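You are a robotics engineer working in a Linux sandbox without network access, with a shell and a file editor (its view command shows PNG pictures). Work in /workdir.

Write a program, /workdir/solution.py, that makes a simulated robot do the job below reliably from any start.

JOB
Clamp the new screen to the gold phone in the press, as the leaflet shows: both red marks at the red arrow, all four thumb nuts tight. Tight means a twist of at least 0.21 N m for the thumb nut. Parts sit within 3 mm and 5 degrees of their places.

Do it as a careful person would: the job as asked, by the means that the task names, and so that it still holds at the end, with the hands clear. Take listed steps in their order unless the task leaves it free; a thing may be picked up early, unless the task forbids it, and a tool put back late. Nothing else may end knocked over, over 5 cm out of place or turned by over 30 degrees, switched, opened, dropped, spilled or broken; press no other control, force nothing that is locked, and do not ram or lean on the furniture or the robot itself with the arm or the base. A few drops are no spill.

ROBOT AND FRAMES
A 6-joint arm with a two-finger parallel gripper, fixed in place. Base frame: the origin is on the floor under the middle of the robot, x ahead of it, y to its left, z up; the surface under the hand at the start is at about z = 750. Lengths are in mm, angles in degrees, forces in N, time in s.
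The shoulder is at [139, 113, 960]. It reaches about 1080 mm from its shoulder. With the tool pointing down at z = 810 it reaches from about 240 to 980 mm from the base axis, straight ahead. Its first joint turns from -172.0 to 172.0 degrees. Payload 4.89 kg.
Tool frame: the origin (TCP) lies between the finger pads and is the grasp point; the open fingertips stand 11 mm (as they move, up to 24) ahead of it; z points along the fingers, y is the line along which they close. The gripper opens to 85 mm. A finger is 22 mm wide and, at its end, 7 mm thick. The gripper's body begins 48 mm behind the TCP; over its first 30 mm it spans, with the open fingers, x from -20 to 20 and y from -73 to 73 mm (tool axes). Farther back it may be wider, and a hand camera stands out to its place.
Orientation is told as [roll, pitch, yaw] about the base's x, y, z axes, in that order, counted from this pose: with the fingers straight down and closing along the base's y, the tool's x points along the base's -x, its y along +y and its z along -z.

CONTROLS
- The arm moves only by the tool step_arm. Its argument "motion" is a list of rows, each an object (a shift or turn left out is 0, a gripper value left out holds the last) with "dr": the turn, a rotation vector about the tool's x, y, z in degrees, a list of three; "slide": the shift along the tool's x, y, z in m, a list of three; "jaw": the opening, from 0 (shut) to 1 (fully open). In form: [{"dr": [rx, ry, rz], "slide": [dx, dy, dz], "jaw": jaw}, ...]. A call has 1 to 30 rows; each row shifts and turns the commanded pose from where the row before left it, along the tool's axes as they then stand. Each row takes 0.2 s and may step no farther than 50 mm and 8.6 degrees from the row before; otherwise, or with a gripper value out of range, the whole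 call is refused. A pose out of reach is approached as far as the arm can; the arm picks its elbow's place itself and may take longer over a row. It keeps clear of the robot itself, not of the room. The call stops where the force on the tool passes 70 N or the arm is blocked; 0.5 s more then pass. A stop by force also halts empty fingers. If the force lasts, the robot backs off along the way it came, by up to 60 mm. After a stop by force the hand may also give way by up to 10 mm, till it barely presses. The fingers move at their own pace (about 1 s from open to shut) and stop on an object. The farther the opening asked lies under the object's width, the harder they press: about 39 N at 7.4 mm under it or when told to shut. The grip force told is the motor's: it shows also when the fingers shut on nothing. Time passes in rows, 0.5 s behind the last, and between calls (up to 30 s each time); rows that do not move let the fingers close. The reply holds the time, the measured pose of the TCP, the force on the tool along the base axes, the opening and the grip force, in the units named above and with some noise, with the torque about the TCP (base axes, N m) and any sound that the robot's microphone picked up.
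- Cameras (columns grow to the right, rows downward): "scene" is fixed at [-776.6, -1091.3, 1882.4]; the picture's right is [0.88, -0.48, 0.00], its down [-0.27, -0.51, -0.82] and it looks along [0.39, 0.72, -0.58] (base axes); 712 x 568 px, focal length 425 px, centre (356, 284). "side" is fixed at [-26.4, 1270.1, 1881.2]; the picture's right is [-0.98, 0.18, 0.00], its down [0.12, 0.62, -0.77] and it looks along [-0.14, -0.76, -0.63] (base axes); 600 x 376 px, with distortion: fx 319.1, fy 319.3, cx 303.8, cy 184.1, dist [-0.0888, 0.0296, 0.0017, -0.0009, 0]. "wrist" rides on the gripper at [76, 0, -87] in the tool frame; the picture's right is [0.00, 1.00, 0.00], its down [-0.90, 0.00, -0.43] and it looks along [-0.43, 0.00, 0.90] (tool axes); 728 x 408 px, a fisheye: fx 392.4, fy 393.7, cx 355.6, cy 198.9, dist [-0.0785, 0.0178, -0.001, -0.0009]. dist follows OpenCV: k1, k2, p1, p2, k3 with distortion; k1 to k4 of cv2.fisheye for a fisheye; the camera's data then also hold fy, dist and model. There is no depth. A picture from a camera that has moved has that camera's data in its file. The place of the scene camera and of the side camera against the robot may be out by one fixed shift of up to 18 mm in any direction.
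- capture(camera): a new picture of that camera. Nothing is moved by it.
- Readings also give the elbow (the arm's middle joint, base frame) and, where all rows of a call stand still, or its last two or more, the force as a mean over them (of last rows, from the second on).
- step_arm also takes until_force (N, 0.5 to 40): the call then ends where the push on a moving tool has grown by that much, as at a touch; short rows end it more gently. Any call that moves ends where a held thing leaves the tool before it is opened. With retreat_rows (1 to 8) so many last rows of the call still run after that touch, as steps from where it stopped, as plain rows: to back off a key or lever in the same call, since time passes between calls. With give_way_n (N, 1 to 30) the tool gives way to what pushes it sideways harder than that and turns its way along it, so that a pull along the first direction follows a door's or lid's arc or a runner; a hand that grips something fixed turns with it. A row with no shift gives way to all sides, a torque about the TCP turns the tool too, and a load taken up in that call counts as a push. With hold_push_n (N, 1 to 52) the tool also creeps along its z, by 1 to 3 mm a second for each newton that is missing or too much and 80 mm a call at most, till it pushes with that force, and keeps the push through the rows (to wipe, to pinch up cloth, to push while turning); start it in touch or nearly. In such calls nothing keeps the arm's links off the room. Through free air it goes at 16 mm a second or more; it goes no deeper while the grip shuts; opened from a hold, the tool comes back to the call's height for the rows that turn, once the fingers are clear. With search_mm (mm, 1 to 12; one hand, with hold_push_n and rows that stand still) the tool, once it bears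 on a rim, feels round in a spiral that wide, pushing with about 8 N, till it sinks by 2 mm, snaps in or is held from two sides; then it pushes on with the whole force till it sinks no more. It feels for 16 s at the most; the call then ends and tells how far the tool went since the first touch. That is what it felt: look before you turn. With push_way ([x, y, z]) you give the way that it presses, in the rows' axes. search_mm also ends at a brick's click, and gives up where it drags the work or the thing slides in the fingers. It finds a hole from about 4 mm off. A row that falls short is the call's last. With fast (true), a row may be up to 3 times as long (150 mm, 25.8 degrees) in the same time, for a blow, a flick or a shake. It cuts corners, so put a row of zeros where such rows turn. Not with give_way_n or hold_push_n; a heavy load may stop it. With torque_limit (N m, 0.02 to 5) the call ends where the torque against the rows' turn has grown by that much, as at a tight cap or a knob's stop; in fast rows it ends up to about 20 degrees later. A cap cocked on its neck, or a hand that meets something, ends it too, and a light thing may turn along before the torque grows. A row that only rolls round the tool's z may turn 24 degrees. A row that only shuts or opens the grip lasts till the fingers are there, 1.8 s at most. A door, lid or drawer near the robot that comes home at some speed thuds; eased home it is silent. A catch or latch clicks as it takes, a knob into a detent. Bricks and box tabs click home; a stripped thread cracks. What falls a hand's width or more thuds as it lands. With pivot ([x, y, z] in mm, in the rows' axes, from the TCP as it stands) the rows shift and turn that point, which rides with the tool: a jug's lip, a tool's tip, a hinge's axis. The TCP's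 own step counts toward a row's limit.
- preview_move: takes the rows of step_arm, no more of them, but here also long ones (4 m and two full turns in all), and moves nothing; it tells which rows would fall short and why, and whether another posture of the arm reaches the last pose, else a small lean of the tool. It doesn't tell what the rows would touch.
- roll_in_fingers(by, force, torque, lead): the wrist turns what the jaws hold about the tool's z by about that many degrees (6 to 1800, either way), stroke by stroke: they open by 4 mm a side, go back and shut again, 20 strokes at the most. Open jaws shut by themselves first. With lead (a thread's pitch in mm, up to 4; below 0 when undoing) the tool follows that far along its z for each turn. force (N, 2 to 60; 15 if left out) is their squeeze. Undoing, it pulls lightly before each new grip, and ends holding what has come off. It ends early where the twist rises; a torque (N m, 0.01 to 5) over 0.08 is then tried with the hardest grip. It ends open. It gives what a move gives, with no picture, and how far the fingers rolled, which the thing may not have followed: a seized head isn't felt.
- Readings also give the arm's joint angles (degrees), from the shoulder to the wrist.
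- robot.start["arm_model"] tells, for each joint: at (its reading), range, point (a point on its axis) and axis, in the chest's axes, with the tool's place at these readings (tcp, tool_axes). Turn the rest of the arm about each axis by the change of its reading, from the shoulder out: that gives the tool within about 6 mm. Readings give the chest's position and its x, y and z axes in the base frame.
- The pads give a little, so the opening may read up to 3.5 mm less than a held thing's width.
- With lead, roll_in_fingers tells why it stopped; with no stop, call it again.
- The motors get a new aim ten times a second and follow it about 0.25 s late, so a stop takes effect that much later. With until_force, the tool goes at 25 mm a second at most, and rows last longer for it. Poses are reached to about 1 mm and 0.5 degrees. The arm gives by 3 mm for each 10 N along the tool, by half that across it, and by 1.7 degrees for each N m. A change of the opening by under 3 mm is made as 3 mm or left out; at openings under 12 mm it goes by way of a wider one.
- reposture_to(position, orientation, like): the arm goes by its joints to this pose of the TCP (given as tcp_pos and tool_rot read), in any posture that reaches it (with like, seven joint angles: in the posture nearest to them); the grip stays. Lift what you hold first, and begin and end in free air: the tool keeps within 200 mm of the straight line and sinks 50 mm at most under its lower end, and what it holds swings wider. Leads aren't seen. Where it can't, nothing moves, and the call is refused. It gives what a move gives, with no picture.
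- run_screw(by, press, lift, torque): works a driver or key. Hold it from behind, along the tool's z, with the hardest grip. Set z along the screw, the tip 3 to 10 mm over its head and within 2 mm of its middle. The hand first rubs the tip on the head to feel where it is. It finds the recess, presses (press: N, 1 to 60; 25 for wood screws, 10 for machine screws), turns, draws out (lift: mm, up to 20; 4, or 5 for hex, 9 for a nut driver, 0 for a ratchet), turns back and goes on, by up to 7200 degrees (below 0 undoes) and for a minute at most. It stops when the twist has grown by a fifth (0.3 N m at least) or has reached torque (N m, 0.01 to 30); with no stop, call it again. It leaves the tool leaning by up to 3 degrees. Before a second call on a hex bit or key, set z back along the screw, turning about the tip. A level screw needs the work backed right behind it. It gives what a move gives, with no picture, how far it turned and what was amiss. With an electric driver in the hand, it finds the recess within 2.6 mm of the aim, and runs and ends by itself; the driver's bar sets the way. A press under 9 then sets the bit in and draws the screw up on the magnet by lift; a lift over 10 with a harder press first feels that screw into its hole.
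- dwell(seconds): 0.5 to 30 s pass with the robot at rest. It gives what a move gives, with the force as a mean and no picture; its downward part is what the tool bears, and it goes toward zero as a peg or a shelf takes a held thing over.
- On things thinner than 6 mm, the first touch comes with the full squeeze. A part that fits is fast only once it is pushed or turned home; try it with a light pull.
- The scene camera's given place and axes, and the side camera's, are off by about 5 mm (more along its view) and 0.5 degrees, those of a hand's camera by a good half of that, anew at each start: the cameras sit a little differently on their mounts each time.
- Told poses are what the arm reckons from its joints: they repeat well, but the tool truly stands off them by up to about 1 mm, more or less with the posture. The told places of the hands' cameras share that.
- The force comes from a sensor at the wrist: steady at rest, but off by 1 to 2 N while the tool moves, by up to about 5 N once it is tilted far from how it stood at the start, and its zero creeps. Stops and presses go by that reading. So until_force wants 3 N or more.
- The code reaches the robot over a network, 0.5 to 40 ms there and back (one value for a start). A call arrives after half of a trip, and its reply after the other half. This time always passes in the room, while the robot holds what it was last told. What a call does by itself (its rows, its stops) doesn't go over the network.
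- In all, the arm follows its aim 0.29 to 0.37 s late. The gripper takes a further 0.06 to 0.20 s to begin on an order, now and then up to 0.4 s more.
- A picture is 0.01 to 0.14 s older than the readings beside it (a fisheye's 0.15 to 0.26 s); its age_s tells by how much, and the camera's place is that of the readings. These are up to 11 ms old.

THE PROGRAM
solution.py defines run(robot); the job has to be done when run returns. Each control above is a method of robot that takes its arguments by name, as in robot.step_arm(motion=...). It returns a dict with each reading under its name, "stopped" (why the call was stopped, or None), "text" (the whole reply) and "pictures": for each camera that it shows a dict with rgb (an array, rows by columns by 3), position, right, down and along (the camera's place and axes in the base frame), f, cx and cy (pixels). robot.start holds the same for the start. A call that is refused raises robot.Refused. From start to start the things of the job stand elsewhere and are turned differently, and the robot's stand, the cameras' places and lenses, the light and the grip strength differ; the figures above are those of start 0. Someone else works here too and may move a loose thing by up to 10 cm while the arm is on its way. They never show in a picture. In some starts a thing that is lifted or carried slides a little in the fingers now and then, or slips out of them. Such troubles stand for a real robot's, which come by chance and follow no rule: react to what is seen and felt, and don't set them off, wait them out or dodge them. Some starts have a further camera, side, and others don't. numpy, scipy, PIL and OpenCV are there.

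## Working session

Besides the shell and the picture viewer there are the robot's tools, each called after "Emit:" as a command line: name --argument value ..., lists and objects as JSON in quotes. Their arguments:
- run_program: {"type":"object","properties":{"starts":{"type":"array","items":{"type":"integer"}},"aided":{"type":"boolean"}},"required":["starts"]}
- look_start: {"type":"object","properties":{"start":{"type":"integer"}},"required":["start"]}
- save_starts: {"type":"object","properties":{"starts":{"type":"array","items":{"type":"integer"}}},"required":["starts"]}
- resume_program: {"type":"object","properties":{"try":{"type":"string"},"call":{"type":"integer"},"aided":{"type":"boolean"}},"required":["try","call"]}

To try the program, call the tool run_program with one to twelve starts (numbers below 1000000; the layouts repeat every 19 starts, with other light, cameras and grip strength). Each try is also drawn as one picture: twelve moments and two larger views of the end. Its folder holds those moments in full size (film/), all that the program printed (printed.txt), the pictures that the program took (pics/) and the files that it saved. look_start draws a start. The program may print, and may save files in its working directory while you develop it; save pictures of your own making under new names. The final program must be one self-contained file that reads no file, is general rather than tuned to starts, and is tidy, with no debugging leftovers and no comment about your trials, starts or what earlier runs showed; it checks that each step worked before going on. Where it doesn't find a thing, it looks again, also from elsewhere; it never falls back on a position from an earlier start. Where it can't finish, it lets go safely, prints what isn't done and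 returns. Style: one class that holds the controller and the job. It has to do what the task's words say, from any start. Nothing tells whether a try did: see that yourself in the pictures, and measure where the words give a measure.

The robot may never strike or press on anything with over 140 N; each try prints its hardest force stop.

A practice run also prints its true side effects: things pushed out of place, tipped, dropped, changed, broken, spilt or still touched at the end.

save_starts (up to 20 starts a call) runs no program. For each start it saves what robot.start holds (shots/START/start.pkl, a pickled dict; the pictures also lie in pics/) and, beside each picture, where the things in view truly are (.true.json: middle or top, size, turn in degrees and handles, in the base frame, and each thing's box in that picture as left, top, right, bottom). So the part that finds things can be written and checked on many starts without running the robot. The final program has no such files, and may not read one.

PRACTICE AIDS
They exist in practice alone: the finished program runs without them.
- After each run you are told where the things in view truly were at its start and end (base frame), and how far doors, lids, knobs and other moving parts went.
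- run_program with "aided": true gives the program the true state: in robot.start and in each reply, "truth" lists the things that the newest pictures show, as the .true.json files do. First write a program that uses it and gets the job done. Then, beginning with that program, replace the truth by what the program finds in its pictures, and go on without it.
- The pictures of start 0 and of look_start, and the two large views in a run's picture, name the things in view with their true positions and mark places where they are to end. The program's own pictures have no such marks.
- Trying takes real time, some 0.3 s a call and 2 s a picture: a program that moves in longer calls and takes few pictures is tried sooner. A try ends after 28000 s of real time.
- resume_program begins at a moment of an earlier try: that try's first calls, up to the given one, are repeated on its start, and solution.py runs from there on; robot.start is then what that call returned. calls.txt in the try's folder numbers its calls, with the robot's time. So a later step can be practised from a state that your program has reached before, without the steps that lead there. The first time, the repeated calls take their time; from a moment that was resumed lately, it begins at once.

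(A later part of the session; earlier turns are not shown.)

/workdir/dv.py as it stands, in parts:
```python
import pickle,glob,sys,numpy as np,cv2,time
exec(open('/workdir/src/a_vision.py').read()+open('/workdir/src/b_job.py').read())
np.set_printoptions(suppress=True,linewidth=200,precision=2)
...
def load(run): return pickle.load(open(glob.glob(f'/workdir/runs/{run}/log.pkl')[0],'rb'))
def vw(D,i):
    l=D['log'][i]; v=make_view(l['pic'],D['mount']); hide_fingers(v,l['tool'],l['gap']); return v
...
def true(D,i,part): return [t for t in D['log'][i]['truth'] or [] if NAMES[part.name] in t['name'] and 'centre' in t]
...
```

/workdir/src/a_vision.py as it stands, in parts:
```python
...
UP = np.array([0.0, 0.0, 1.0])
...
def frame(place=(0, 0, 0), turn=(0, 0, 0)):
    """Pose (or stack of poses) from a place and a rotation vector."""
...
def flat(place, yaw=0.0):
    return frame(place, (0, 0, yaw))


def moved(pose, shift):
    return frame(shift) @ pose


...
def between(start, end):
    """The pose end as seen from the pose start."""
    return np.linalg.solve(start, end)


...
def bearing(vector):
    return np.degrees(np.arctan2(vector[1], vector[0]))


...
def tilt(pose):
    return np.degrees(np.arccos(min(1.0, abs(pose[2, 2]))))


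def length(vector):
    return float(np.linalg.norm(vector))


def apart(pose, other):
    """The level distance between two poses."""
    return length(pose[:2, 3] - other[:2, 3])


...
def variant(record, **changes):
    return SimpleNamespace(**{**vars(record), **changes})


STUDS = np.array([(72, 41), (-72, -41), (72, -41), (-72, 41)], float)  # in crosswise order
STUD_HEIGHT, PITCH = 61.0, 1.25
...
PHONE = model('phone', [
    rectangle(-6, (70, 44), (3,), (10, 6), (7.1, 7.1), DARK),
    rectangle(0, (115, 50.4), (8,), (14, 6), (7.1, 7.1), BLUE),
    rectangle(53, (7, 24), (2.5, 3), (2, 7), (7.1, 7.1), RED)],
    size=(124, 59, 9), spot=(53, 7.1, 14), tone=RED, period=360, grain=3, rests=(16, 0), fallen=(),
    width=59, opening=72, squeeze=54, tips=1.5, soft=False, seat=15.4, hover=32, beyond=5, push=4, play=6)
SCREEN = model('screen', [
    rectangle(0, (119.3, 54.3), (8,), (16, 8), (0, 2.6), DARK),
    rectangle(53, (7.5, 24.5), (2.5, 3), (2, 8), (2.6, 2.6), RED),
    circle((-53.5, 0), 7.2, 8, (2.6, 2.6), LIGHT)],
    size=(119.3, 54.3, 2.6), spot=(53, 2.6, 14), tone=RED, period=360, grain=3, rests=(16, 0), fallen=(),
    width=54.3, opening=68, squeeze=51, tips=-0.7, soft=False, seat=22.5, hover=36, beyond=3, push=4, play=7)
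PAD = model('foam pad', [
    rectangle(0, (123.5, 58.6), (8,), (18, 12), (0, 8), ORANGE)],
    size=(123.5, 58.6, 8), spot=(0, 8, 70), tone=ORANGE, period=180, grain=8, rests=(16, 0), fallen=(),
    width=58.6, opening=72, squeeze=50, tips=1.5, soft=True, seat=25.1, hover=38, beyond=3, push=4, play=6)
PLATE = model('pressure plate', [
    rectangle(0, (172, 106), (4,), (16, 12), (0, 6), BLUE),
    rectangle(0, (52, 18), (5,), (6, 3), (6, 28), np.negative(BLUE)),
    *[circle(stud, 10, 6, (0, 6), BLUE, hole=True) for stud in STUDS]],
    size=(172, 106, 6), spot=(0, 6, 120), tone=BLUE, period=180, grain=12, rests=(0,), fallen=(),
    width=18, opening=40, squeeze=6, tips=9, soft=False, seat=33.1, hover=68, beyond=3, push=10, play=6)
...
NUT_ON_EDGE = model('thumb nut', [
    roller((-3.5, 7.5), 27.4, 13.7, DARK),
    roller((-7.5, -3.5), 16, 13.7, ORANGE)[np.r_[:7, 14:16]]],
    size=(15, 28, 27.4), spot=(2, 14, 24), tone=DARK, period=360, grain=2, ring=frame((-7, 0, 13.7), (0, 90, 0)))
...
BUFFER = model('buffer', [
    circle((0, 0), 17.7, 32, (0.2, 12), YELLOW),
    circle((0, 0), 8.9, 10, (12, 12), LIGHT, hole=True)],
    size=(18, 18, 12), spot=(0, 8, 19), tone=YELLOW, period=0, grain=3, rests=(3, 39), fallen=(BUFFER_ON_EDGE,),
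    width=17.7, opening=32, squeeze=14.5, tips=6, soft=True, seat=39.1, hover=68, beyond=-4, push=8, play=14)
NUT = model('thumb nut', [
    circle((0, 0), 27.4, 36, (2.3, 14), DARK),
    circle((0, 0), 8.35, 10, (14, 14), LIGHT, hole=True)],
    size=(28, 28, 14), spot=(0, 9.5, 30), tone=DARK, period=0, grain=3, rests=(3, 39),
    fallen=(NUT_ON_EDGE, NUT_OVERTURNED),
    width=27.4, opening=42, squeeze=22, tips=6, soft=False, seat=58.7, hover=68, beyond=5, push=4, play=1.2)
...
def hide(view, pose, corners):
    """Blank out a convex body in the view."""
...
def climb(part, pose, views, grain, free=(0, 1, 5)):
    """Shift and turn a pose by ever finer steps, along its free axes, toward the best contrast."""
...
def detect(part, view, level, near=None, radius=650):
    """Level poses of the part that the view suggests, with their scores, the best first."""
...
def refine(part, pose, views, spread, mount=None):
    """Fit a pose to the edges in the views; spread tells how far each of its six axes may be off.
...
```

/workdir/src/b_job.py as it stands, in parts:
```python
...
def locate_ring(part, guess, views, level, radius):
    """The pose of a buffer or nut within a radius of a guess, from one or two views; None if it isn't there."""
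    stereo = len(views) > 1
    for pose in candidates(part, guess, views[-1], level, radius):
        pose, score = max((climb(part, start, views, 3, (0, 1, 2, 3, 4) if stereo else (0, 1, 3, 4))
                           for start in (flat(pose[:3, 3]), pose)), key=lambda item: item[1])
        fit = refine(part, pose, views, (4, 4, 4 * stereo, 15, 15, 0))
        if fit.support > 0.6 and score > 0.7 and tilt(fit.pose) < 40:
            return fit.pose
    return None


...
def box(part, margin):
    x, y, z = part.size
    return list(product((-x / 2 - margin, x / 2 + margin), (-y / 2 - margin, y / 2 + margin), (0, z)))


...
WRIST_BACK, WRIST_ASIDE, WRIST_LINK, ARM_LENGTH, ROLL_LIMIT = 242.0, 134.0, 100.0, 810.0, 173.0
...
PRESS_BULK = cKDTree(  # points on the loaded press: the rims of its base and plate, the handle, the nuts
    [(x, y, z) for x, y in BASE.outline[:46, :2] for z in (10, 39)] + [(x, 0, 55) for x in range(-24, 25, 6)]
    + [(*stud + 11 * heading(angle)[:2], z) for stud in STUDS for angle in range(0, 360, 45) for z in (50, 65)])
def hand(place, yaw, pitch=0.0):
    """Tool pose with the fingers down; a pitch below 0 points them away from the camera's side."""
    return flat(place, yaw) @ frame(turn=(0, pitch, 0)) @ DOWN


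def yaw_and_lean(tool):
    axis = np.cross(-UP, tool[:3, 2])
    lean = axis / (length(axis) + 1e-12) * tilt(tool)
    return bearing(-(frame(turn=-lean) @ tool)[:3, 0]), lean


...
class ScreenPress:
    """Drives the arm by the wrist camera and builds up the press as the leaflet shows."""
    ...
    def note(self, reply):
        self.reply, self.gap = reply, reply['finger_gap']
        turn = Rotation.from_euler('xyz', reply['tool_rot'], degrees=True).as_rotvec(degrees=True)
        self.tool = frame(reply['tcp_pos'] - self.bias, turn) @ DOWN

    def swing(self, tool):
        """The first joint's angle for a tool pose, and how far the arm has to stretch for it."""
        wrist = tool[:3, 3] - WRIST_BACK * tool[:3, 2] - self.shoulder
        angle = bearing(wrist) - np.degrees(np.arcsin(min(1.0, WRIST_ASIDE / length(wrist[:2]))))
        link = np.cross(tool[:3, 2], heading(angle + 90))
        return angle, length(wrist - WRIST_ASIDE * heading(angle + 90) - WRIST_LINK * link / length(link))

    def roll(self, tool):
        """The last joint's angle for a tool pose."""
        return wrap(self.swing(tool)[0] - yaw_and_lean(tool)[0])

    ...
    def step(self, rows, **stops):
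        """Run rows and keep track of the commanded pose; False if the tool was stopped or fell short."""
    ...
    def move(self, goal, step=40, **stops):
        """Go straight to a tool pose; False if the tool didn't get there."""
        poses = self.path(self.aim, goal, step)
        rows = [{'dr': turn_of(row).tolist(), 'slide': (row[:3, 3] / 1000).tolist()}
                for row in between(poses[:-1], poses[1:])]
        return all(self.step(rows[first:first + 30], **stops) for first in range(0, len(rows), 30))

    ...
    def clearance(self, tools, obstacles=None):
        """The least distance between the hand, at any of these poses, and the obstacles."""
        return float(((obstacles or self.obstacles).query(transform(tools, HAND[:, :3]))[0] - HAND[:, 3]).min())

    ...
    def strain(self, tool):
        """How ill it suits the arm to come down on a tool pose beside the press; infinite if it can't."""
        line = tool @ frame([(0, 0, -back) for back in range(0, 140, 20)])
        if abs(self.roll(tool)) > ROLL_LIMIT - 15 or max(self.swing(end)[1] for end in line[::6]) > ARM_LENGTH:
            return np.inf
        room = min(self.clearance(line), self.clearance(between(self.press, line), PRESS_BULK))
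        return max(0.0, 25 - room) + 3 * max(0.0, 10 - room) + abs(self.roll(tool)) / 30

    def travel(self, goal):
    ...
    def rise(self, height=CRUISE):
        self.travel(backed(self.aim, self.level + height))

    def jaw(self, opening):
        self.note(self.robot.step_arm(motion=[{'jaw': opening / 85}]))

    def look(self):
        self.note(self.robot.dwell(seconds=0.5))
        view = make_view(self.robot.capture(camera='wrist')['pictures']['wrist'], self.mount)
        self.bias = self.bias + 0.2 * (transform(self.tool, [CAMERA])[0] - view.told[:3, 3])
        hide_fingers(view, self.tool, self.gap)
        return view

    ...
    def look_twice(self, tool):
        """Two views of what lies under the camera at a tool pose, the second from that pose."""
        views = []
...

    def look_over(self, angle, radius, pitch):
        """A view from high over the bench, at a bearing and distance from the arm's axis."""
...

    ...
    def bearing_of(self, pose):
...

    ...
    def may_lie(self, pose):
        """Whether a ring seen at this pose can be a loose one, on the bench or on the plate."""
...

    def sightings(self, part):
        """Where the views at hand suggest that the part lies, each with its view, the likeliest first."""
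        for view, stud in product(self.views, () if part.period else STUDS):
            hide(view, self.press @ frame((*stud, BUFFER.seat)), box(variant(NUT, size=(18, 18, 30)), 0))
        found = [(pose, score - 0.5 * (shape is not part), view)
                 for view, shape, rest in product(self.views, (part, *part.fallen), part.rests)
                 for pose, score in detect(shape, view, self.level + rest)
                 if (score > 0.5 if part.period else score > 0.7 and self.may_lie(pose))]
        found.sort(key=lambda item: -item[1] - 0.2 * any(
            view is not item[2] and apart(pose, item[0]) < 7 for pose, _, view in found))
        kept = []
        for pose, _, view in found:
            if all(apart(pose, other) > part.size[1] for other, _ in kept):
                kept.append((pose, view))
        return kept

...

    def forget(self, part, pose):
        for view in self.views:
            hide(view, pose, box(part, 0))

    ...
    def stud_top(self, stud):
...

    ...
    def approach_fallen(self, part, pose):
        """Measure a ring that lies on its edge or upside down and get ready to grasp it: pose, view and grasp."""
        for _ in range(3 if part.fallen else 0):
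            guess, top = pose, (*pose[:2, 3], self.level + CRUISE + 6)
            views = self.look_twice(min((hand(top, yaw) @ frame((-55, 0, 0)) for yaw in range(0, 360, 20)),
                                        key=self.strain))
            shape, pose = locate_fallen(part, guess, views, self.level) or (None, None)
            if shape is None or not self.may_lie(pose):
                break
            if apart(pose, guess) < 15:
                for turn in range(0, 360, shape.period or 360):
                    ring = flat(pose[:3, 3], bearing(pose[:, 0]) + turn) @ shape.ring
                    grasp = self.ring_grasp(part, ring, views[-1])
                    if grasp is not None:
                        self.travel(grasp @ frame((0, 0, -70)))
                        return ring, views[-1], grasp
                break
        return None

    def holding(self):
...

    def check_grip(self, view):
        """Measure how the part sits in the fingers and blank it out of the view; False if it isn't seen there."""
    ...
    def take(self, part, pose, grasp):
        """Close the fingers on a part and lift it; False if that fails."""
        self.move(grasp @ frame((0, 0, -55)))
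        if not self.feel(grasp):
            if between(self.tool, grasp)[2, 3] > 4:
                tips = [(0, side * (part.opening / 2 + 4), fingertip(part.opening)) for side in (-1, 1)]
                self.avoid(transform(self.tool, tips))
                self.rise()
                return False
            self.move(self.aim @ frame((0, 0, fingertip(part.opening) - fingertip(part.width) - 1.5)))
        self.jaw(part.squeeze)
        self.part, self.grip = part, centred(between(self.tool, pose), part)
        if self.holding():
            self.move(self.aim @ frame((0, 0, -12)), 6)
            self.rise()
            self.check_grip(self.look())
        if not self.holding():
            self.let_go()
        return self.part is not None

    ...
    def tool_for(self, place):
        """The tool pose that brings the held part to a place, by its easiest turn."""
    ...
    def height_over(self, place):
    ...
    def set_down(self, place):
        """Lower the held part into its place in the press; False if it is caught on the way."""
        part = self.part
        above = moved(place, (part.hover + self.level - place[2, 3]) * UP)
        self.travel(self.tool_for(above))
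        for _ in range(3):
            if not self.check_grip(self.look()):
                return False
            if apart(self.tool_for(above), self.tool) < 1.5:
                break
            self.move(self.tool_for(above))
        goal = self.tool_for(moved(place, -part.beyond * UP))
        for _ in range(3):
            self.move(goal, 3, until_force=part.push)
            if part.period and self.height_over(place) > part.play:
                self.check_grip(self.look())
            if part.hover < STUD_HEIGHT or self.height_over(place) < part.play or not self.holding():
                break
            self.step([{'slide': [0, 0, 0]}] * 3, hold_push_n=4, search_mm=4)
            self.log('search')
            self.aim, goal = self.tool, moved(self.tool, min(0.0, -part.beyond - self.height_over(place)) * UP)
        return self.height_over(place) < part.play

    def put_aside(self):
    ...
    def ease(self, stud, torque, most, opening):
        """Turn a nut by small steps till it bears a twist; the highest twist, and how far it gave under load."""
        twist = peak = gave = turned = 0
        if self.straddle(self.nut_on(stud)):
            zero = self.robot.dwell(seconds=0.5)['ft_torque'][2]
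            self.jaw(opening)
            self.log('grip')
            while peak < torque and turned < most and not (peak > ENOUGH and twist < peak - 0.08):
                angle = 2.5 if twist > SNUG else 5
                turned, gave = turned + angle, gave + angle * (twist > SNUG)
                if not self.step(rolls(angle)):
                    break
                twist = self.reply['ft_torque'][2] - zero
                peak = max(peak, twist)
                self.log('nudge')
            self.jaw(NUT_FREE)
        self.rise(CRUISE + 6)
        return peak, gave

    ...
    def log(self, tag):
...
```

View /workdir/v/a.png

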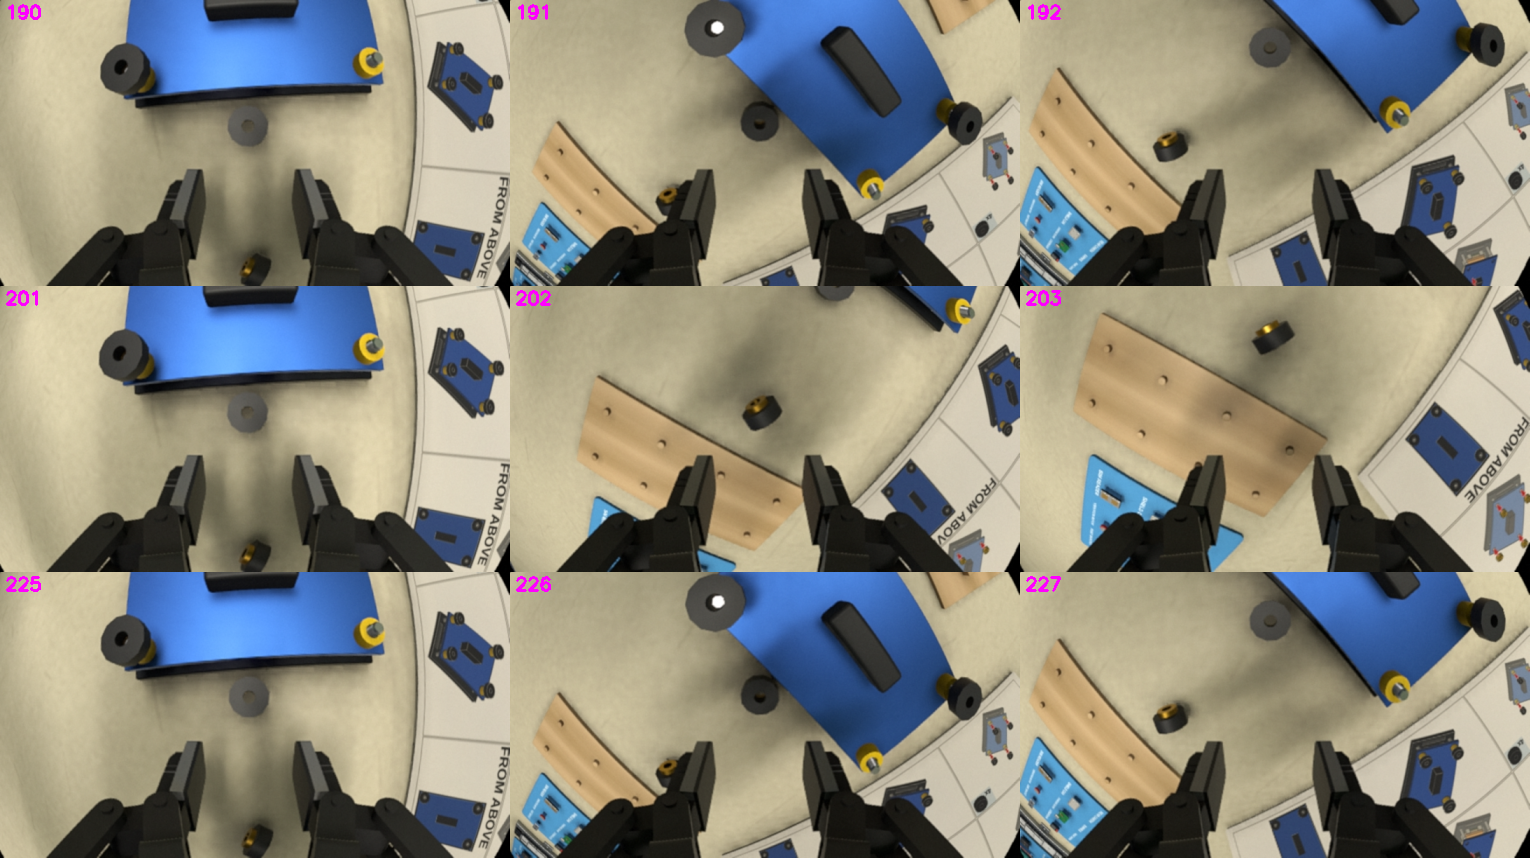

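```bash
cd /workdir; cat > t15.py <<'E'
from dv import *
D=load('030_start14')
job=ScreenPress.__new__(ScreenPress); job.shoulder=np.array([139.,113,960]); job.level=D['level']; job.press=D['press']; job.obstacles=cKDTree(D['cloud'])
ring=flat((630.3,-478.2,749.7),-29.1)@NUT_ON_EDGE.ring
for spin,pitch in product((0,180),(60,75,90,-60,-75,-90)):
    tool=ring@hand((0,0,7),spin,pitch)@frame((0,0,-19))
    if tool[2,2]<0: print(spin,pitch,tool[:3,3],yaw_and_lean(tool),job.roll(tool),[job.swing(tool@frame((0,0,-b)))[1] for b in (0,120)])
# upright scores on nuts that are on edge, and on upright ones
import os
for run in ('030_start10','030_start12','030_start13','030_start14'):
    D=load(run)
    for i,l in enumerate(D['log']):
        if l['part'] or l['tool'][2,3]>900: continue
        v=None
        for part in (NUT,BUFFER):
          for t in true(D,i,part):
            if 60<t['tilt']<120 or (part is NUT and t['tilt']>120):
                v=v or vw(D,i); g=flat((*t['centre'][:2],t['foot_top_z'][0]+4))
                if length(v.pose[:2,3]-g[:2,3])>130: continue
                pose,score=climb(part,climb(part,g,[v],3,(0,1))[0],[v],3,(0,1,3,4)); fit=refine(part,pose,[v],(4,4,0,15,15,0))
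                print(run,i,part.name,t['tilt'],'%.2f %.2f t%.0f'%(score,fit.support,tilt(fit.pose)))
E
python t15.py
```

```text
0 -60 [ 638.6  -482.82  779.85] (np.float64(-29.1), array([14.59, 26.21, -0.  ])) -26.785974051444384 [796.1816027033791, 869.4686181375088]
0 -75 [ 634.6  -480.59  781.75] (np.float64(-29.1), array([ 7.3 , 13.11, -0.  ])) -28.760124797811727 [728.0643995804932, 778.2902500624024]
0 -90 [ 630.3 -478.2  782.4] (np.float64(-29.1), array([-0., -0.,  0.])) -31.211846235347736 [660.0751993467443, 682.3161062093172]
180 60 [ 638.6  -482.82  779.85] (np.float64(150.9), array([14.59, 26.21, -0.  ])) 153.21402594855562 [796.1816027033791, 869.4686181375088]
180 75 [ 634.6  -480.59  781.75] (np.float64(150.9), array([ 7.3 , 13.11, -0.  ])) 151.23987520218827 [728.0643995804934, 778.2902500624025]
180 90 [ 630.3 -478.2  782.4] (np.float64(150.9), array([-0.,  0.,  0.])) 148.7881537646523 [660.0751993467443, 682.3161062093172]
030_start10 50 buffer 90 0.72 0.43 t40
030_start10 52 buffer 90 0.00 0.00 t0
030_start10 57 buffer 90 0.70 0.43 t48
030_start10 62 buffer 90 0.69 0.43 t43
030_start10 63 buffer 90 0.65 0.38 t22
030_start10 65 buffer 90 0.00 0.00 t0
030_start10 68 buffer 90 0.00 0.00 t0
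030_start10 72 buffer 90 0.69 0.45 t45
030_start10 73 buffer 90 0.65 0.36 t31
030_start10 89 buffer 90 0.74 0.62 t52
030_start10 91 buffer 90 0.64 0.38 t23
030_start10 92 buffer 90 0.60 0.33 t18
030_start10 92 buffer 90 0.81 0.48 t48
030_start10 104 buffer 90 0.51 0.30 t66
030_start10 105 buffer 90 0.83 0.43 t54
030_start10 107 buffer 90 0.81 0.52 t43
030_start10 108 buffer 90 0.82 0.50 t61
030_start10 109 buffer 90 0.82 0.55 t49
030_start10 111 buffer 90 0.82 0.74 t83
030_start10 115 buffer 90 0.47 0.30 t37
030_start10 116 buffer 90 0.82 0.45 t57
030_start10 118 buffer 90 0.81 0.48 t45
030_start10 119 buffer 90 0.76 0.48 t50
030_start10 120 buffer 90 0.80 0.40 t62
030_start12 96 buffer 90 0.77 0.40 t43
030_start12 97 buffer 90 0.74 0.38 t61
030_start12 98 buffer 90 0.83 0.48 t43
030_start12 99 buffer 90 0.73 0.33 t63
030_start12 172 thumb nut 90 0.59 0.57 t61
030_start12 173 thumb nut 90 0.50 0.22 t54
030_start12 174 thumb nut 90 0.49 0.33 t45
030_start13 65 buffer 90 0.29 0.24 t60
030_start13 66 buffer 90 0.02 0.02 t11
030_start13 72 buffer 90 0.27 0.24 t61
030_start13 73 buffer 90 0.02 0.00 t28
030_start13 81 buffer 90 0.00 0.00 t0
030_start13 83 buffer 90 0.00 0.00 t0
030_start13 86 buffer 90 0.00 0.00 t0
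030_start13 92 buffer 90 0.01 0.00 t24
030_start13 93 buffer 90 0.00 0.00 t0
030_start13 95 buffer 90 0.01 0.00 t21
030_start13 96 buffer 90 0.00 0.00 t0
030_start13 103 buffer 90 0.00 0.00 t0
030_start13 104 buffer 90 0.00 0.00 t0
030_start13 105 buffer 90 0.00 0.00 t0
030_start13 106 buffer 90 0.00 0.00 t0
030_start13 116 buffer 90 0.04 0.00 t33
030_start13 118 buffer 90 0.03 0.00 t40
030_start13 120 buffer 90 0.03 0.00 t13
030_start13 121 buffer 90 0.02 0.00 t26
030_start13 122 buffer 90 0.00 0.00 t0
030_start13 130 buffer 90 0.02 0.00 t12
030_start13 131 buffer 90 0.00 0.00 t0
030_start14 168 thumb nut 90 0.00 0.00 t0
030_start14 169 thumb nut 90 0.00 0.00 t0
030_start14 181 thumb nut 90 0.00 0.00 t0
030_start14 182 thumb nut 90 0.49 0.24 t34
030_start14 183 thumb nut 90 0.00 0.00 t0
030_start14 184 thumb nut 90 0.43 0.29 t30
030_start14 185 thumb nut 90 0.00 0.00 t0
030_start14 186 thumb nut 90 0.48 0.31 t29
030_start14 187 thumb nut 90 0.00 0.00 t0
030_start14 188 thumb nut 90 0.46 0.22 t22
030_start14 189 thumb nut 90 0.00 0.00 t0
030_start14 190 thumb nut 90 0.47 0.22 t13
030_start14 192 thumb nut 90 0.67 0.37 t37
030_start14 193 thumb nut 90 0.72 0.50 t41
030_start14 194 thumb nut 90 0.00 0.00 t0
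030_start14 195 thumb nut 90 0.45 0.22 t36
030_start14 196 thumb nut 90 0.00 0.00 t0
030_start14 197 thumb nut 90 0.40 0.33 t11
030_start14 198 thumb nut 90 0.00 0.00 t0
030_start14 199 thumb nut 90 0.48 0.26 t21
030_start14 200 thumb nut 90 0.00 0.00 t0
030_start14 201 thumb nut 90 0.49 0.20 t38
030_start14 202 thumb nut 90 0.56 0.35 t20
030_start14 203 thumb nut 90 0.57 0.28 t43
030_start14 216 thumb nut 90 0.00 0.00 t0
030_start14 217 thumb nut 90 0.51 0.26 t41
030_start14 218 thumb nut 90 0.00 0.00 t0
030_start14 219 thumb nut 90 0.50 0.24 t42
030_start14 220 thumb nut 90 0.00 0.00 t0
030_start14 221 thumb nut 90 0.46 0.26 t30
030_start14 222 thumb nut 90 0.00 0.00 t0
030_start14 223 thumb nut 90 0.47 0.16 t39
030_start14 224 thumb nut 90 0.00 0.00 t0
030_start14 225 thumb nut 90 0.50 0.30 t25
030_start14 227 thumb nut 90 0.66 0.33 t34
030_start14 228 thumb nut 90 0.65 0.43 t58
030_start14 229 thumb nut 90 0.61 0.33 t64
030_start14 230 thumb nut 90 0.55 0.35 t47
```

```bash
cd /workdir; W=700 ./ev.sh 030_start14 "fit_ring .thumb" | cut -c1-500;  W=700 ./ev.sh 030_start13 "fit_ring" | cut -c1-400 | head -20
```

```text
fit_ring (thumb nut 0) t=784: s4 take DROP on0 s3 take down take search search search DOWN![[697, -250] z[809, 824] y-170 t0] search search search DOWN![[698, -250] z[809, 824] y-170 t0] search down 
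fit_ring (thumb nut 1) t=996: s2 take DROP on0 s1 take search down 
fit_ring (thumb nut 2) t=1104: s0 s2 appr0 #190 
  fallen None [[627, -370] z[750, 765] y-50 t0] #192 appr0 #201 
  fallen None [[631, -477] z[745, 781] y-29 t90] #203 s2 appr0 #225 
  fallen None [[627, -370] z[750, 765] y-50 t0] #227 appr0 #228 
  fallen None [[631, -477] z[745, 781] y-29 t90] #230 

fit_ring (buffer 0) t=242: s4 take DROP on0 s3 take search down take down 
fit_ring (buffer 1) t=364: s2 take DROP on0 s1 take down 
fit_ring (buffer 2) t=446: s0 s3 TAKE! MOVE!T<574.8 -464.2 857.2 y-50.0>stopped in row 3: the held thing left the tool; TAKE! take DROP on0 s2 appr0 #91 
  fallen None [[561, -292] z[759, 782] y103 t90] #93 appr0 #94 
  fallen None [[710, -271] z[789, 801] y8 t0] #96 s3 TAKE! take down 
fit_ring (buffer 3) t=664: s1 appr0 #120 
  fallen None [[710, -271] z[789, 801] y8 t0] #122 s1 appr0 #129 
  fallen None [[703, -353] z[789, 801] y176 t0] #131 s2 appr0 #131 MOVE!T<951.7 -204.5 937.5 y8.7 t4.7>None MOVE!T<953.0 -207.3 936.7 y8.3 t5.0>None 
  fallen None [[703, -353] z[789, 801] y176 t0] #145 MOVE!T<948.8 -208.6 953.7 y8.4 t5.1>None appr0 #146 MOVE!T<944.9 -208.5 972.5 y8.4 t5.4>None 
  fallen None [[561, -292] z[759, 782] y103 t90] #148 
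```

```bash
cd /workdir; awk '/fit_ring .thumb nut 0/{p=1} p' runs/030_start14/trace.txt | sed 's/  */ /g' | awk '/> set_down/{p=1} p' | grep -v "refine pressure\|follow_press\|track" | cut -c1-230 | head -64
```

```text
 > set_down (P<697.6 -251.7 808.9 y-147.4 t0.0>) t=852
 . refine thumb nut sup 0.76 seen 0.74 sc 0.51 P<697.3 -252.6 817.8 y-147.4 t0.6>
 check_grip -> True gap 27.4 f20 grip [ 0.07 0. 29.66] [ 0. -0.2 0. ] at P<697.6 -252.5 817.5 y-147.4 t0.0> TRUE[[699.0, -252.0] z[817.0, 833.0] y-25 t0] #150
 push False T<697.9 -251.5 839.2 y-147.4 t0.1> gap 27.7 TRUE[[695.0, -254.0] z[808.0, 828.0] y-49 t10]
 set_down (P<697.6 -251.7 808.9 y-147.4 t0.0>) -> True T<697.9 -251.5 839.2 y-147.4 t0.1> F[0.0, 0.1, 1.1]TRUE[[695.0, -254.0] z[808.0, 828.0] y-49 t10]
 thread (0) -> True 
 . refine thumb nut sup 0.61 seen 1.00 sc 0.85 P<694.7 -254.1 813.5 y0.0 t0.0>
 ring_on (thumb nut 0) -> P<694.7 -254.1 813.5 y0.0 t0.0> 
 feel (T<694.7 -254.1 843.0 y-33.1 t0.0>) -> True T<694.7 -254.0 843.2 y-33.3 t0.1> F[-0.2, 0.7, -0.2]
 . refine thumb nut sup 0.48 seen 0.72 sc 0.60 P<695.2 -253.7 827.6 y-33.3 t0.6>
 check_grip -> True gap 26.3 f20 grip [-0.05 -0. 30.15] [ 0. -0.1 0. ] at P<695.0 -254.0 828.2 y-33.3 t0.1> TRUE[[696.0, -254.0] z[824.0, 842.0] y-57 t6] #153
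 take -> True 
 > thread (0) t=878
 . refine thumb nut sup 0.39 seen 0.72 sc 0.39 P<650.9 -281.4 833.7 y-147.2 t0.3>
 check_grip -> True gap 26.3 f20 grip [-0.05 -0. 30.15] [ 0. -0.1 0. ] at P<650.7 -280.9 834.3 y-147.2 t0.6> TRUE[[652.0, -281.0] z[830.0, 848.0] y-171 t6] #154
 . refine stud sup 1.00 seen 1.00 sc 0.98 P<697.6 -251.6 811.2 y0.0 t0.0>
 find_stud (0) -> None 
 > set_down (P<697.6 -251.6 808.9 y-147.3 t0.0>) t=883
 . refine thumb nut sup 0.45 seen 0.72 sc 0.46 P<697.3 -252.2 817.3 y-147.2 t0.3>
 check_grip -> True gap 26.3 f20 grip [-0.05 -0. 30.15] [ 0. -0.1 0. ] at P<697.4 -251.7 817.9 y-147.2 t0.3> TRUE[[698.0, -252.0] z[813.0, 832.0] y-171 t6] #155
 push False T<697.3 -251.7 843.9 y-147.2 t0.2> gap 26.3 TRUE[[698.0, -252.0] z[811.0, 828.0] y-170 t4]
 search T<697.5 -251.1 841.5 y-147.2 t0.1> F [0.6, 1.1, 0.5] T 0.0 gap 25.9 18.2 stopped in row 3: it sank and bears again, or is held from two sides; the commanded pose is now the measured one TRUE[[698.0, -251.0] z[809.0, 824.0]
 push False T<697.5 -251.1 841.5 y-147.2 t0.1> gap 25.9 TRUE[[698.0, -251.0] z[809.0, 824.0] y-170 t0]
 search T<697.5 -251.1 841.5 y-147.2 t0.1> F [1.1, 1.1, 0.3] T 0.0 gap 25.9 18.4 stopped in row 3: it sank and bears again, or is held from two sides; the commanded pose is now the measured one TRUE[[698.0, -251.0] z[809.0, 824.0]
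 push False T<697.5 -251.1 841.5 y-147.2 t0.1> gap 25.9 TRUE[[698.0, -251.0] z[809.0, 824.0] y-170 t0]
 search T<696.6 -249.5 840.8 y-147.6 t0.3> F [4.2, -3.2, 3.1] T -0.01 gap 25.9 18.0 TRUE[[697.0, -250.0] z[809.0, 824.0] y-170 t0] time_s: 916.6 tcp_pos: [697.1, -249.4, 841.0] tool_rot: [-0.2, -0.2, -147.6] wrist_force: [4.2, -3.
 set_down (P<697.6 -251.6 808.9 y-147.3 t0.0>) -> False T<696.6 -249.5 840.8 y-147.6 t0.3> F[4.2, -3.2, 3.1]TRUE[[697.0, -250.0] z[809.0, 824.0] y-170 t0]
 . refine thumb nut sup 0.72 seen 0.70 sc 0.36 P<649.9 -281.1 832.4 y-147.1 t0.4>
 check_grip -> True gap 25.9 f18 grip [-0.05 -0. 30.15] [ 0. -0.1 0. ] at P<650.9 -280.4 833.0 y-147.1 t0.2> TRUE[[652.0, -280.0] z[831.0, 847.0] y-170 t0] #156
 . refine stud sup 1.00 seen 1.00 sc 0.98 P<696.6 -250.3 811.2 y0.0 t0.0>
 find_stud (0) -> None 
 > set_down (P<696.6 -250.3 808.9 y-147.3 t0.0>) t=920
 . refine thumb nut sup 0.61 seen 0.72 sc 0.46 P<695.7 -250.1 816.9 y-147.1 t0.7>
 check_grip -> True gap 25.9 f18 grip [-0.05 -0. 30.15] [ 0. -0.1 0. ] at P<696.0 -249.5 817.7 y-147.1 t0.3> TRUE[[697.0, -250.0] z[816.0, 831.0] y-170 t1] #157
 push False T<697.0 -249.9 840.6 y-147.1 t0.3> gap 25.9 TRUE[[698.0, -250.0] z[809.0, 824.0] y-170 t0]
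 search T<696.9 -249.9 840.6 y-147.5 t0.2> F [1.2, -0.4, 0.9] T -0.01 gap 25.9 18.4 stopped in row 3: it sank and bears again, or is held from two sides; the commanded pose is now the measured one TRUE[[698.0, -250.0] z[809.0, 824
 push False T<696.9 -249.9 840.6 y-147.5 t0.2> gap 25.9 TRUE[[698.0, -250.0] z[809.0, 824.0] y-170 t0]
 search T<696.7 -250.0 840.6 y-147.5 t0.4> F [1.3, 1.0, 0.2] T 0.01 gap 25.9 17.7 stopped in row 3: it sank and bears again, or is held from two sides; the commanded pose is now the measured one TRUE[[698.0, -250.0] z[809.0, 824.0
 push False T<696.8 -250.0 840.6 y-147.5 t0.3> gap 25.9 TRUE[[698.0, -250.0] z[809.0, 824.0] y-170 t0]
 search T<696.8 -250.0 840.5 y-147.4 t0.3> F [0.8, 0.4, 0.8] T 0.0 gap 25.9 17.7 stopped in row 3: it sank and bears again, or is held from two sides; the commanded pose is now the measured one TRUE[[698.0, -250.0] z[809.0, 824.0]
 set_down (P<696.6 -250.3 808.9 y-147.3 t0.0>) -> False T<696.8 -250.0 840.5 y-147.4 t0.3> F[0.8, 0.4, 0.8]TRUE[[698.0, -250.0] z[809.0, 824.0] y-170 t0]
 . refine thumb nut sup 0.73 seen 0.72 sc 0.39 P<650.1 -281.6 832.9 y-146.5 t0.3>
 check_grip -> True gap 25.9 f18 grip [-0.05 -0. 30.15] [ 0. -0.1 0. ] at P<650.9 -280.7 833.6 y-146.5 t0.2> TRUE[[652.0, -281.0] z[831.0, 848.0] y-169 t2] #158
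 . refine stud sup 1.00 seen 1.00 sc 0.98 P<696.9 -249.8 811.2 y0.0 t0.0>
 find_stud (0) -> None 
 > set_down (P<696.9 -249.8 808.9 y-146.4 t0.0>) t=942
 . refine thumb nut sup 0.66 seen 0.70 sc 0.49 P<696.1 -249.9 817.7 y-146.5 t0.8>
 check_grip -> True gap 25.9 f18 grip [-0.05 -0. 30.15] [ 0. -0.1 0. ] at P<696.7 -249.3 818.2 y-146.5 t0.2> TRUE[[698.0, -249.0] z[816.0, 832.0] y-169 t2] #159
 push False T<696.8 -249.2 840.7 y-146.5 t0.3> gap 25.9 TRUE[[698.0, -249.0] z[809.0, 824.0] y-169 t0]
 search T<696.9 -248.5 840.0 y-148.3 t0.3> F [-0.3, 0.5, 3.0] T 0.02 gap 25.9 18.6 TRUE[[698.0, -248.0] z[809.0, 824.0] y-171 t0] time_s: 963.7 tcp_pos: [697.5, -248.4, 840.1] tool_rot: [-0.2, 0.2, -148.3] wrist_force: [-0.3, 0.5,
 push False T<696.9 -248.5 840.1 y-148.3 t0.3> gap 25.9 TRUE[[698.0, -248.0] z[809.0, 824.0] y-171 t0]
 set_down (P<696.9 -249.8 808.9 y-146.4 t0.0>) -> True T<696.9 -248.5 840.1 y-148.3 t0.3> F[0.4, 0.0, 1.1]TRUE[[698.0, -248.0] z[809.0, 824.0] y-171 t0]
 thread (0) -> True 
 . refine thumb nut sup 0.78 seen 1.00 sc 0.75 P<696.5 -249.0 810.0 y0.0 t0.0>
 ring_on (thumb nut 0) -> P<696.5 -249.0 810.0 y0.0 t0.0> 
 feel (T<696.5 -249.0 838.6 y57.3 t0.0>) -> True T<696.4 -249.5 838.8 y57.1 t0.0> F[0.1, 1.1, 0.1]
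 stroke T<696.9 -247.8 838.2 y-123.0 t0.3> F [3.6, 3.9, 0.3] T 0.04 gap 28.1 22.6 TRUE[[698.0, -248.0] z[808.0, 823.0] y9 t0] 
 stroke T<697.3 -247.7 836.8 y-122.6 t0.3> F [3.0, 4.0, -1.1] T 0.01 gap 28.1 22.8 TRUE[[698.0, -248.0] z[808.0, 823.0] y-172 t0] 
spin (P<696.5 -249.0 810.0 y0.0 t0.0> 2) -> True 
> fit_ring (thumb nut 1) t=996
 > fetch (thumb nut ()) t=996
 sightings (thumb nut) -> ((P<633.4 -602.3 753.2 y0.0 t0.0> view130) (P<699.9 -610.3 753.2 y0.0 t0.0> view131)) 
 > approach_ring (thumb nut P<633.4 -602.3 753.2 y0.0 t0.0> view130) t=1001
 ring_grasp -> T<633.4 -602.3 782.8 y-50.0 t0.0> 
```

```bash
cd /workdir; awk '/fit_ring .buffer 0/{p=1} p' runs/030_start13/trace.txt | sed 's/  */ /g' | awk '/> set_down/{p=1} p' | grep -v "refine pressure\|follow_press\|track" | cut -c1-230 | head -30
```

```text
 > set_down (P<709.9 -271.6 788.7 y-155.5 t0.0>) t=311
 . refine buffer sup 0.70 seen 0.64 sc 0.51 P<710.5 -271.9 818.7 y-155.5 t0.2>
 check_grip -> True gap 15.2 f4 grip [ 0.23 0. 30.08] [ 0. -0.2 0. ] at P<710.2 -272.1 818.1 y-155.5 t0.2> TRUE[[710.0, -272.0] z[819.0, 831.0] y138 t0] #53
 push False T<710.2 -272.3 837.9 y-155.5 t0.4> gap 16.0 TRUE[[711.0, -272.0] z[811.0, 823.0] y137 t2]
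 search T<709.5 -272.4 826.0 y-155.5 t0.4> F [0.6, -0.2, 1.8] T 0.01 gap 16.4 13.1 stopped in row 3: it sank and bears again, or is held from two sides; the commanded pose is now the measured one TRUE[[710.0, -272.0] z[799.0, 812.
 push True T<709.5 -272.4 826.0 y-155.5 t0.4> gap 16.4 TRUE[[710.0, -272.0] z[799.0, 812.0] y137 t2]
 set_down (P<709.9 -271.6 788.7 y-155.5 t0.0>) -> True T<709.5 -272.4 826.0 y-155.5 t0.4> F[-0.6, 0.5, 7.3]TRUE[[710.0, -272.0] z[799.0, 812.0] y137 t2]
 thread (0) -> True 
 . refine buffer sup 1.00 seen 1.00 sc 1.00 P<709.7 -272.4 798.3 y0.0 t0.0>
 ring_on (buffer 0) -> P<709.7 -272.4 798.3 y0.0 t0.0> 
 feel (T<709.7 -272.4 828.4 y-33.7 t0.0>) -> True T<709.1 -272.2 828.9 y-33.9 t0.1> F[0.3, -0.5, 0.4]
 . refine buffer sup 0.80 seen 0.71 sc 0.58 P<709.7 -271.8 826.9 y-33.9 t1.1>
 check_grip -> True gap 17.6 f16 grip [-0.51 -0. 30.51] [0. 0.1 0. ] at P<710.1 -272.4 826.8 y-33.9 t0.0> TRUE[[709.0, -272.0] z[828.0, 840.0] y133 t1] #56
 take -> True 
 > thread (0) t=345
 . refine buffer sup 0.77 seen 0.71 sc 0.54 P<660.8 -295.1 834.4 y-155.4 t0.4>
 check_grip -> True gap 17.6 f16 grip [-0.51 -0. 30.51] [0. 0.1 0. ] at P<660.2 -295.3 833.7 y-155.4 t0.3> TRUE[[661.0, -295.0] z[835.0, 847.0] y12 t0] #57
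 . refine stud sup 1.00 seen 1.00 sc 0.98 P<709.8 -271.5 810.6 y0.0 t0.0>
 find_stud (0) -> None 
 > set_down (P<709.8 -271.5 788.7 y-155.5 t0.0>) t=350
 . refine buffer sup 0.77 seen 0.71 sc 0.59 P<710.8 -271.6 818.4 y-155.4 t0.4>
 check_grip -> True gap 17.6 f17 grip [-0.51 -0. 30.51] [0. 0.1 0. ] at P<709.8 -271.9 817.8 y-155.4 t0.3> TRUE[[710.0, -272.0] z[819.0, 831.0] y12 t1] #58
 push False T<710.3 -271.7 828.4 y-155.4 t0.2> gap 17.6 TRUE[[711.0, -272.0] z[799.0, 811.0] y11 t1]
 set_down (P<709.8 -271.5 788.7 y-155.5 t0.0>) -> True T<710.3 -271.7 828.4 y-155.4 t0.2> F[0.7, -0.2, 1.7]TRUE[[711.0, -272.0] z[799.0, 811.0] y11 t1]
 thread (0) -> True 
WATCH t=358.4 yellow0 ([789.0, 801.0], 0) rows 1 ['dr', 'slide']
 . refine buffer sup 0.98 seen 1.00 sc 1.00 P<710.7 -271.3 789.3 y0.0 t0.0>
 ring_on (buffer 0) -> P<710.7 -271.3 789.3 y0.0 t0.0> 
> fit_ring (buffer 1) t=364
 > fetch (buffer ()) t=364
```

```bash
cd /workdir; python - <<'E'
import re
s=open('src/b_job.py').read()
def rep(a,b,n=1):
    global s
    assert s.count(a)==n,(a,s.count(a)); s=s.replace(a,b)
rep("if fit.support > 0.6 and score > 0.7 and tilt(fit.pose) < 40:","if fit.support > 0.6 and score > 0.5 and tilt(fit.pose) < 40:")
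rep("""        if abs(self.roll(tool)) > ROLL_LIMIT - 15 or max(self.swing(end)[1] for end in line[::6]) > ARM_LENGTH:
            return np.inf
        room = min(self.clearance(line), self.clearance(between(self.press, line), PRESS_BULK))
        return max(0.0, 25 - room) + 3 * max(0.0, 10 - room) + abs(self.roll(tool)) / 30
""","""        roll, room = abs(self.roll(tool)), self.clearance(line)
        if roll > ROLL_LIMIT - 4 or room < -5 or max(self.swing(end)[1] for end in line[::6]) > ARM_LENGTH:
            return np.inf
        room = min(room, self.clearance(between(self.press, line), PRESS_BULK))
        return max(0.0, 25 - room) + 3 * max(0.0, 10 - room) + roll / 30 + 3 * max(0.0, roll - 150)
""")
a=s.index("    def sightings"); b=s.index("    def forget")
s=s[:a]+'''    def behind_tall_things(self, pose, view):
        """Whether the line of sight to a pose runs into something tall, such as the leaflet with its pictures."""
        line = np.linspace(pose[:3, 3], view.pose[:3, 3], 60)
        return (self.obstacles.query_ball_point(line[line[:, 2] > self.level + 75], 20, return_length=True) > 5).any()

    def sightings(self, part):
        """Where two or more views agree that the part lies, each place with its view, the likeliest first."""
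        for view, stud in product(self.views, () if part.period else STUDS):
            hide(view, self.press @ frame((*stud, BUFFER.seat)), box(variant(NUT, size=(18, 18, 30)), 0))
        found = [(pose, score, view, shape)
                 for view, shape, rest in product(self.views, (part, *part.fallen), part.rests)
                 for pose, score in detect(shape, view, self.level + rest)
                 if score > 0.5 and (part.period or self.may_lie(pose)) and not self.behind_tall_things(pose, view)]
        kept = []
        for pose, score, view, shape in sorted(found, key=lambda item: 0.3 * (item[3] is not part) - item[1]):
            twins = [other for other, _, source, _ in found if source is not view]
            if (any(apart(pose, twin) < 6 + part.size[0] / 12 for twin in twins) and (part.period or score > 0.65)
                    and all(apart(pose, other) > part.size[1] for other, _ in kept)):
                kept.append((pose, view))
        return kept

    def search(self, part):
        """Yield places to try for a part, taking new pictures from ever more places as they run out."""
        yield from self.sightings(part)
        ahead = self.bearing_of(self.press)
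        for stations in (product(((370, 6), (560, -12)), (-36, -12, 12, 36)),
                         product(((330, 20), (450, 0), (580, -12)), (-60, -40, -20, 0, 20, 40, 60))):
            self.rise(295)
            self.jaw(0)
            self.views = [self.look_over(ahead + offset, *station) for station, offset in stations]
            yield from self.sightings(part)

'''+s[b:]
rep("""            views = self.look_twice(min((hand(top, yaw) @ frame((-55, 0, 0)) for yaw in range(0, 360, 20)),
                                        key=self.strain))
""","""            over = min((hand(top, yaw) @ frame((-55, 0, 0)) for yaw in range(0, 360, 20)), key=self.strain)
            if self.strain(over) == np.inf:
                break
            views = self.look_twice(over)
""")
rep("""                for turn in range(0, 360, shape.period or 360):
                    ring = flat(pose[:3, 3], bearing(pose[:, 0]) + turn) @ shape.ring
""","""                for skew, turn in product((0, 12, -12), range(0, 360, shape.period or 360)):
                    ring = flat(pose[:3, 3], bearing(pose[:, 0]) + skew + turn) @ shape.ring
""")
rep("""        self.jaw(part.squeeze)
        self.part, self.grip = part""","""        self.jaw(part.squeeze)
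        self.settle()
        self.part, self.grip = part""")
rep("""    def look(self):
        self.note(self.robot.dwell(seconds=0.5))
""","""    def settle(self):
        self.note(self.robot.dwell(seconds=0.5))

    def look(self):
        self.settle()
""")
rep("""            zero = self.robot.dwell(seconds=0.5)['ft_torque'][2]
            self.jaw(opening)
""","""            self.settle()
            zero = self.reply['ft_torque'][2]
            self.jaw(opening)
""")
rep("""        goal = self.tool_for(moved(place, -part.beyond * UP))
        for _ in range(3):
            self.move(goal, 3, until_force=part.push)
            if part.period and self.height_over(place) > part.play:
                self.check_grip(self.look())
            if part.hover < STUD_HEIGHT or self.height_over(place) < part.play or not self.holding():
                break
            self.step([{'slide': [0, 0, 0]}] * 3, hold_push_n=4, search_mm=4)
            self.log('search')
            self.aim, goal = self.tool, moved(self.tool, min(0.0, -part.beyond - self.height_over(place)) * UP)
        return self.height_over(place) < part.play
""","""        goal, play = self.tool_for(moved(place, -part.beyond * UP)), part.play
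        for _ in range(3):
            self.move(goal, 3, until_force=part.push)
            if part.period and self.height_over(place) > play:
                self.check_grip(self.look())
            if part.hover < STUD_HEIGHT or self.height_over(place) < play or not self.holding():
                break
            self.step([{'slide': [0, 0, 0]}] * 3, hold_push_n=4, search_mm=4)
            self.log('search')
            if 'it sank' in (self.reply['stopped'] or ''):
                play = max(play, 4)
            self.aim, goal = self.tool, moved(self.tool, min(0.0, -part.beyond - self.height_over(place)) * UP)
        return self.height_over(place) < play
""")
open('src/b_job.py','w').write(s)
E
cat > t16.py <<'E'
from dv import *
from multiprocessing import Pool
def one(run):
    D=load(run); out=[]
    job=ScreenPress.__new__(ScreenPress); job.shoulder=np.array([139.,113,960]); job.level=D['level']; job.obstacles=cKDTree(D['cloud']); job.studs=D['studs']
    groups=[]; 
    for i,l in enumerate(D['log']):
        if l['gap']<3 and l['tool'][2,3]>980:
            if groups and groups[-1][-1]==i-1: groups[-1].append(i)
            else: groups.append([i])
    for g in groups:
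        first=g[0]==0
        if first: g=g[-12:]
        job.press=D['log'][g[-1]+6 if first else g[-1]]['press']
        for part in (PHONE,SCREEN,PAD,PLATE,BUFFER,NUT) if first else (BUFFER,NUT):
            job.views=[vw(D,i) for i in g]
            T={}
            for i in g:
                for t in true(D,i,part):
                    if not(not part.period and min(length(t['centre'][:2]-job.stud_top(k)[:2]) for k in range(4))<5): T[tuple(t['centre'][:2])]=t
            S=job.sightings(part); txt=''
            for p,_ in S:
                k=min(T,key=lambda k:length(p[:2,3]-k)) if T else None
                if k and length(p[:2,3]-k)<18: txt+='+'; T.pop(k)
                else: txt+=' FALSE%s '%p[:3,3].round()
            txt+=''.join(' MISS%s z%s t%s'%(k,t['foot_top_z'][0],t['tilt']) for k,t in T.items())
            if txt.strip('+') or not first: out.append('%s #%d-%d %s %s'%(run,g[0],g[-1],part.name,txt))
    return out
if __name__=='__main__':
    runs=[r.split('/')[-2] for a in sys.argv[1:] for r in sorted(glob.glob(f'runs/{a}*/log.pkl'))]
    with Pool(4) as p:
        for o in p.imap(one,runs): print('\n'.join(o))
E
nproc; time python t16.py 030 029
```

```text
2
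030_start10 #1-12 buffer ++++ FALSE[ 353. -214.  754.]  FALSE[ 566. -544.  754.]  FALSE[ 356. -254.  754.]  FALSE[ 564. -668.  754.] 
030_start10 #1-12 thumb nut +++ MISS(377.0, -454.0) z750.0 t0
030_start10 #83-88 buffer + MISS(608.0, -196.0) z786.0 t90
030_start10 #83-88 thumb nut +++ MISS(377.0, -454.0) z750.0 t0
030_start10 #134-137 buffer  MISS(432.0, -60.0) z750.0 t0
030_start10 #134-137 thumb nut +++ MISS(377.0, -454.0) z750.0 t0
030_start12 #1-12 buffer ++++ FALSE[ 683. -340.  753.]  FALSE[ 666. -594.  753.]  FALSE[ 725. -338.  753.] 
030_start12 #69-74 buffer ++ FALSE[ 680. -201.  789.] 
030_start12 #69-74 thumb nut ++++
030_start12 #135-140 buffer  FALSE[ 679. -200.  789.] 
030_start12 #135-140 thumb nut ++
030_start12 #154-159 buffer  FALSE[ 680. -200.  789.] 
030_start12 #154-159 thumb nut +
030_start12 #166-171 buffer  FALSE[ 680. -201.  789.] 
030_start12 #166-171 thumb nut +
030_start13 #1-12 buffer ++++ FALSE[ 596. -437.  753.]  FALSE[ 635. -439.  753.]  FALSE[ 617. -695.  753.] 
030_start13 #74-79 buffer + FALSE[ 616. -304.  789.]  FALSE[ 656. -308.  789.]  MISS(561.0, -292.0) z759.0 t90
030_start13 #74-79 thumb nut ++++
030_start13 #97-102 buffer + FALSE[ 657. -307.  789.]  MISS(561.0, -292.0) z759.0 t90
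030_start13 #97-102 thumb nut ++++
030_start13 #123-128 buffer  FALSE[ 656. -308.  789.]  MISS(561.0, -292.0) z759.0 t90
030_start13 #123-128 thumb nut ++++
030_start13 #132-143 buffer  FALSE[380. 589. 753.]  FALSE[ 564. -691.  753.]  FALSE[ 617. -303.  789.]  FALSE[ 658. -307.  789.]  MISS(561.0, -292.0) z759.0 t90
030_start13 #132-143 thumb nut ++++
030_start14 #1-12 buffer ++++ FALSE[ 423. -360.  753.]  FALSE[ 386. -348.  753.] 
030_start14 #79-84 buffer ++ FALSE[ 648. -295.  789.]  FALSE[ 607. -298.  789.] 
030_start14 #79-84 thumb nut ++++
030_start14 #103-108 buffer + FALSE[ 608. -297.  789.]  FALSE[ 649. -295.  789.] 
030_start14 #103-108 thumb nut ++++
030_start14 #127-132 buffer + FALSE[ 649. -295.  789.] 
030_start14 #127-132 thumb nut ++++
030_start14 #175-180 buffer  FALSE[ 649. -294.  789.]  FALSE[ 608. -296.  789.] 
030_start14 #175-180 thumb nut ++
030_start14 #204-215 buffer  FALSE[472. 541. 753.]  FALSE[378. 589. 753.]  FALSE[ 628. -475.  753.]  FALSE[ 610. -295.  789.]  FALSE[ 565. -691.  753.] 
030_start14 #204-215 thumb nut ++
029_start0 #1-12 buffer ++++ FALSE[ 616. -546.  754.]  FALSE[ 615. -303.  754.]  FALSE[ 615. -607.  754.] 
029_start3 #1-12 buffer ++++ FALSE[572. 494. 753.]  FALSE[ 609. -493.  753.]  FALSE[ 650. -491.  753.] 
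029_start3 #1-12 thumb nut ++++ FALSE[ 610. -494.  753.] 
029_start4 #1-12 buffer ++++ FALSE[ 604. -436.  753.]  FALSE[ 566. -433.  753.]  FALSE[ 565. -695.  753.] 
029_start4 #103-120 buffer  FALSE[420. 542. 753.]  FALSE[473. 539. 753.]  FALSE[ 611. -287.  789.]  FALSE[331. 588. 753.]  FALSE[ 513. -692.  753.]  FALSE[ 565. -694.  753.]  FALSE[ 574. -293.  789.] 
029_start4 #103-120 thumb nut + FALSE[ 659. -225.  753.] 
029_start5 #1-12 buffer +++ FALSE[ 669. -356.  753.]  FALSE[ 630. -353.  753.]  FALSE[ 617. -595.  753.]  MISS(444.0, -477.0) z750.0 t0
029_start6 #1-12 buffer ++++ FALSE[ 591. -483.  753.]  FALSE[ 552. -482.  753.] 
029_start7 #1-12 buffer ++++ FALSE[ 673. -302.  788.]  FALSE[ 413. -256.  752.] 
029_start7 #75-92 buffer  FALSE[468. 593. 752.]  FALSE[522. 593. 752.] + FALSE[378. 638. 752.]  FALSE[ 566. -641.  752.]  FALSE[ 662. -248.  788.]  FALSE[ 623. -246.  788.] 
029_start7 #75-92 thumb nut ++++
029_start8 #1-12 buffer ++++ FALSE[ 569. -372.  753.]  FALSE[ 616. -646.  753.] 
029_start9 #1-12 buffer ++++ FALSE[479. 536. 752.]  FALSE[481. 575. 752.] 
029_start9 #1-12 thumb nut ++++ FALSE[481. 568. 752.] 
real	5m2.525s
user	9m37.249s
sys	0m17.891s
```

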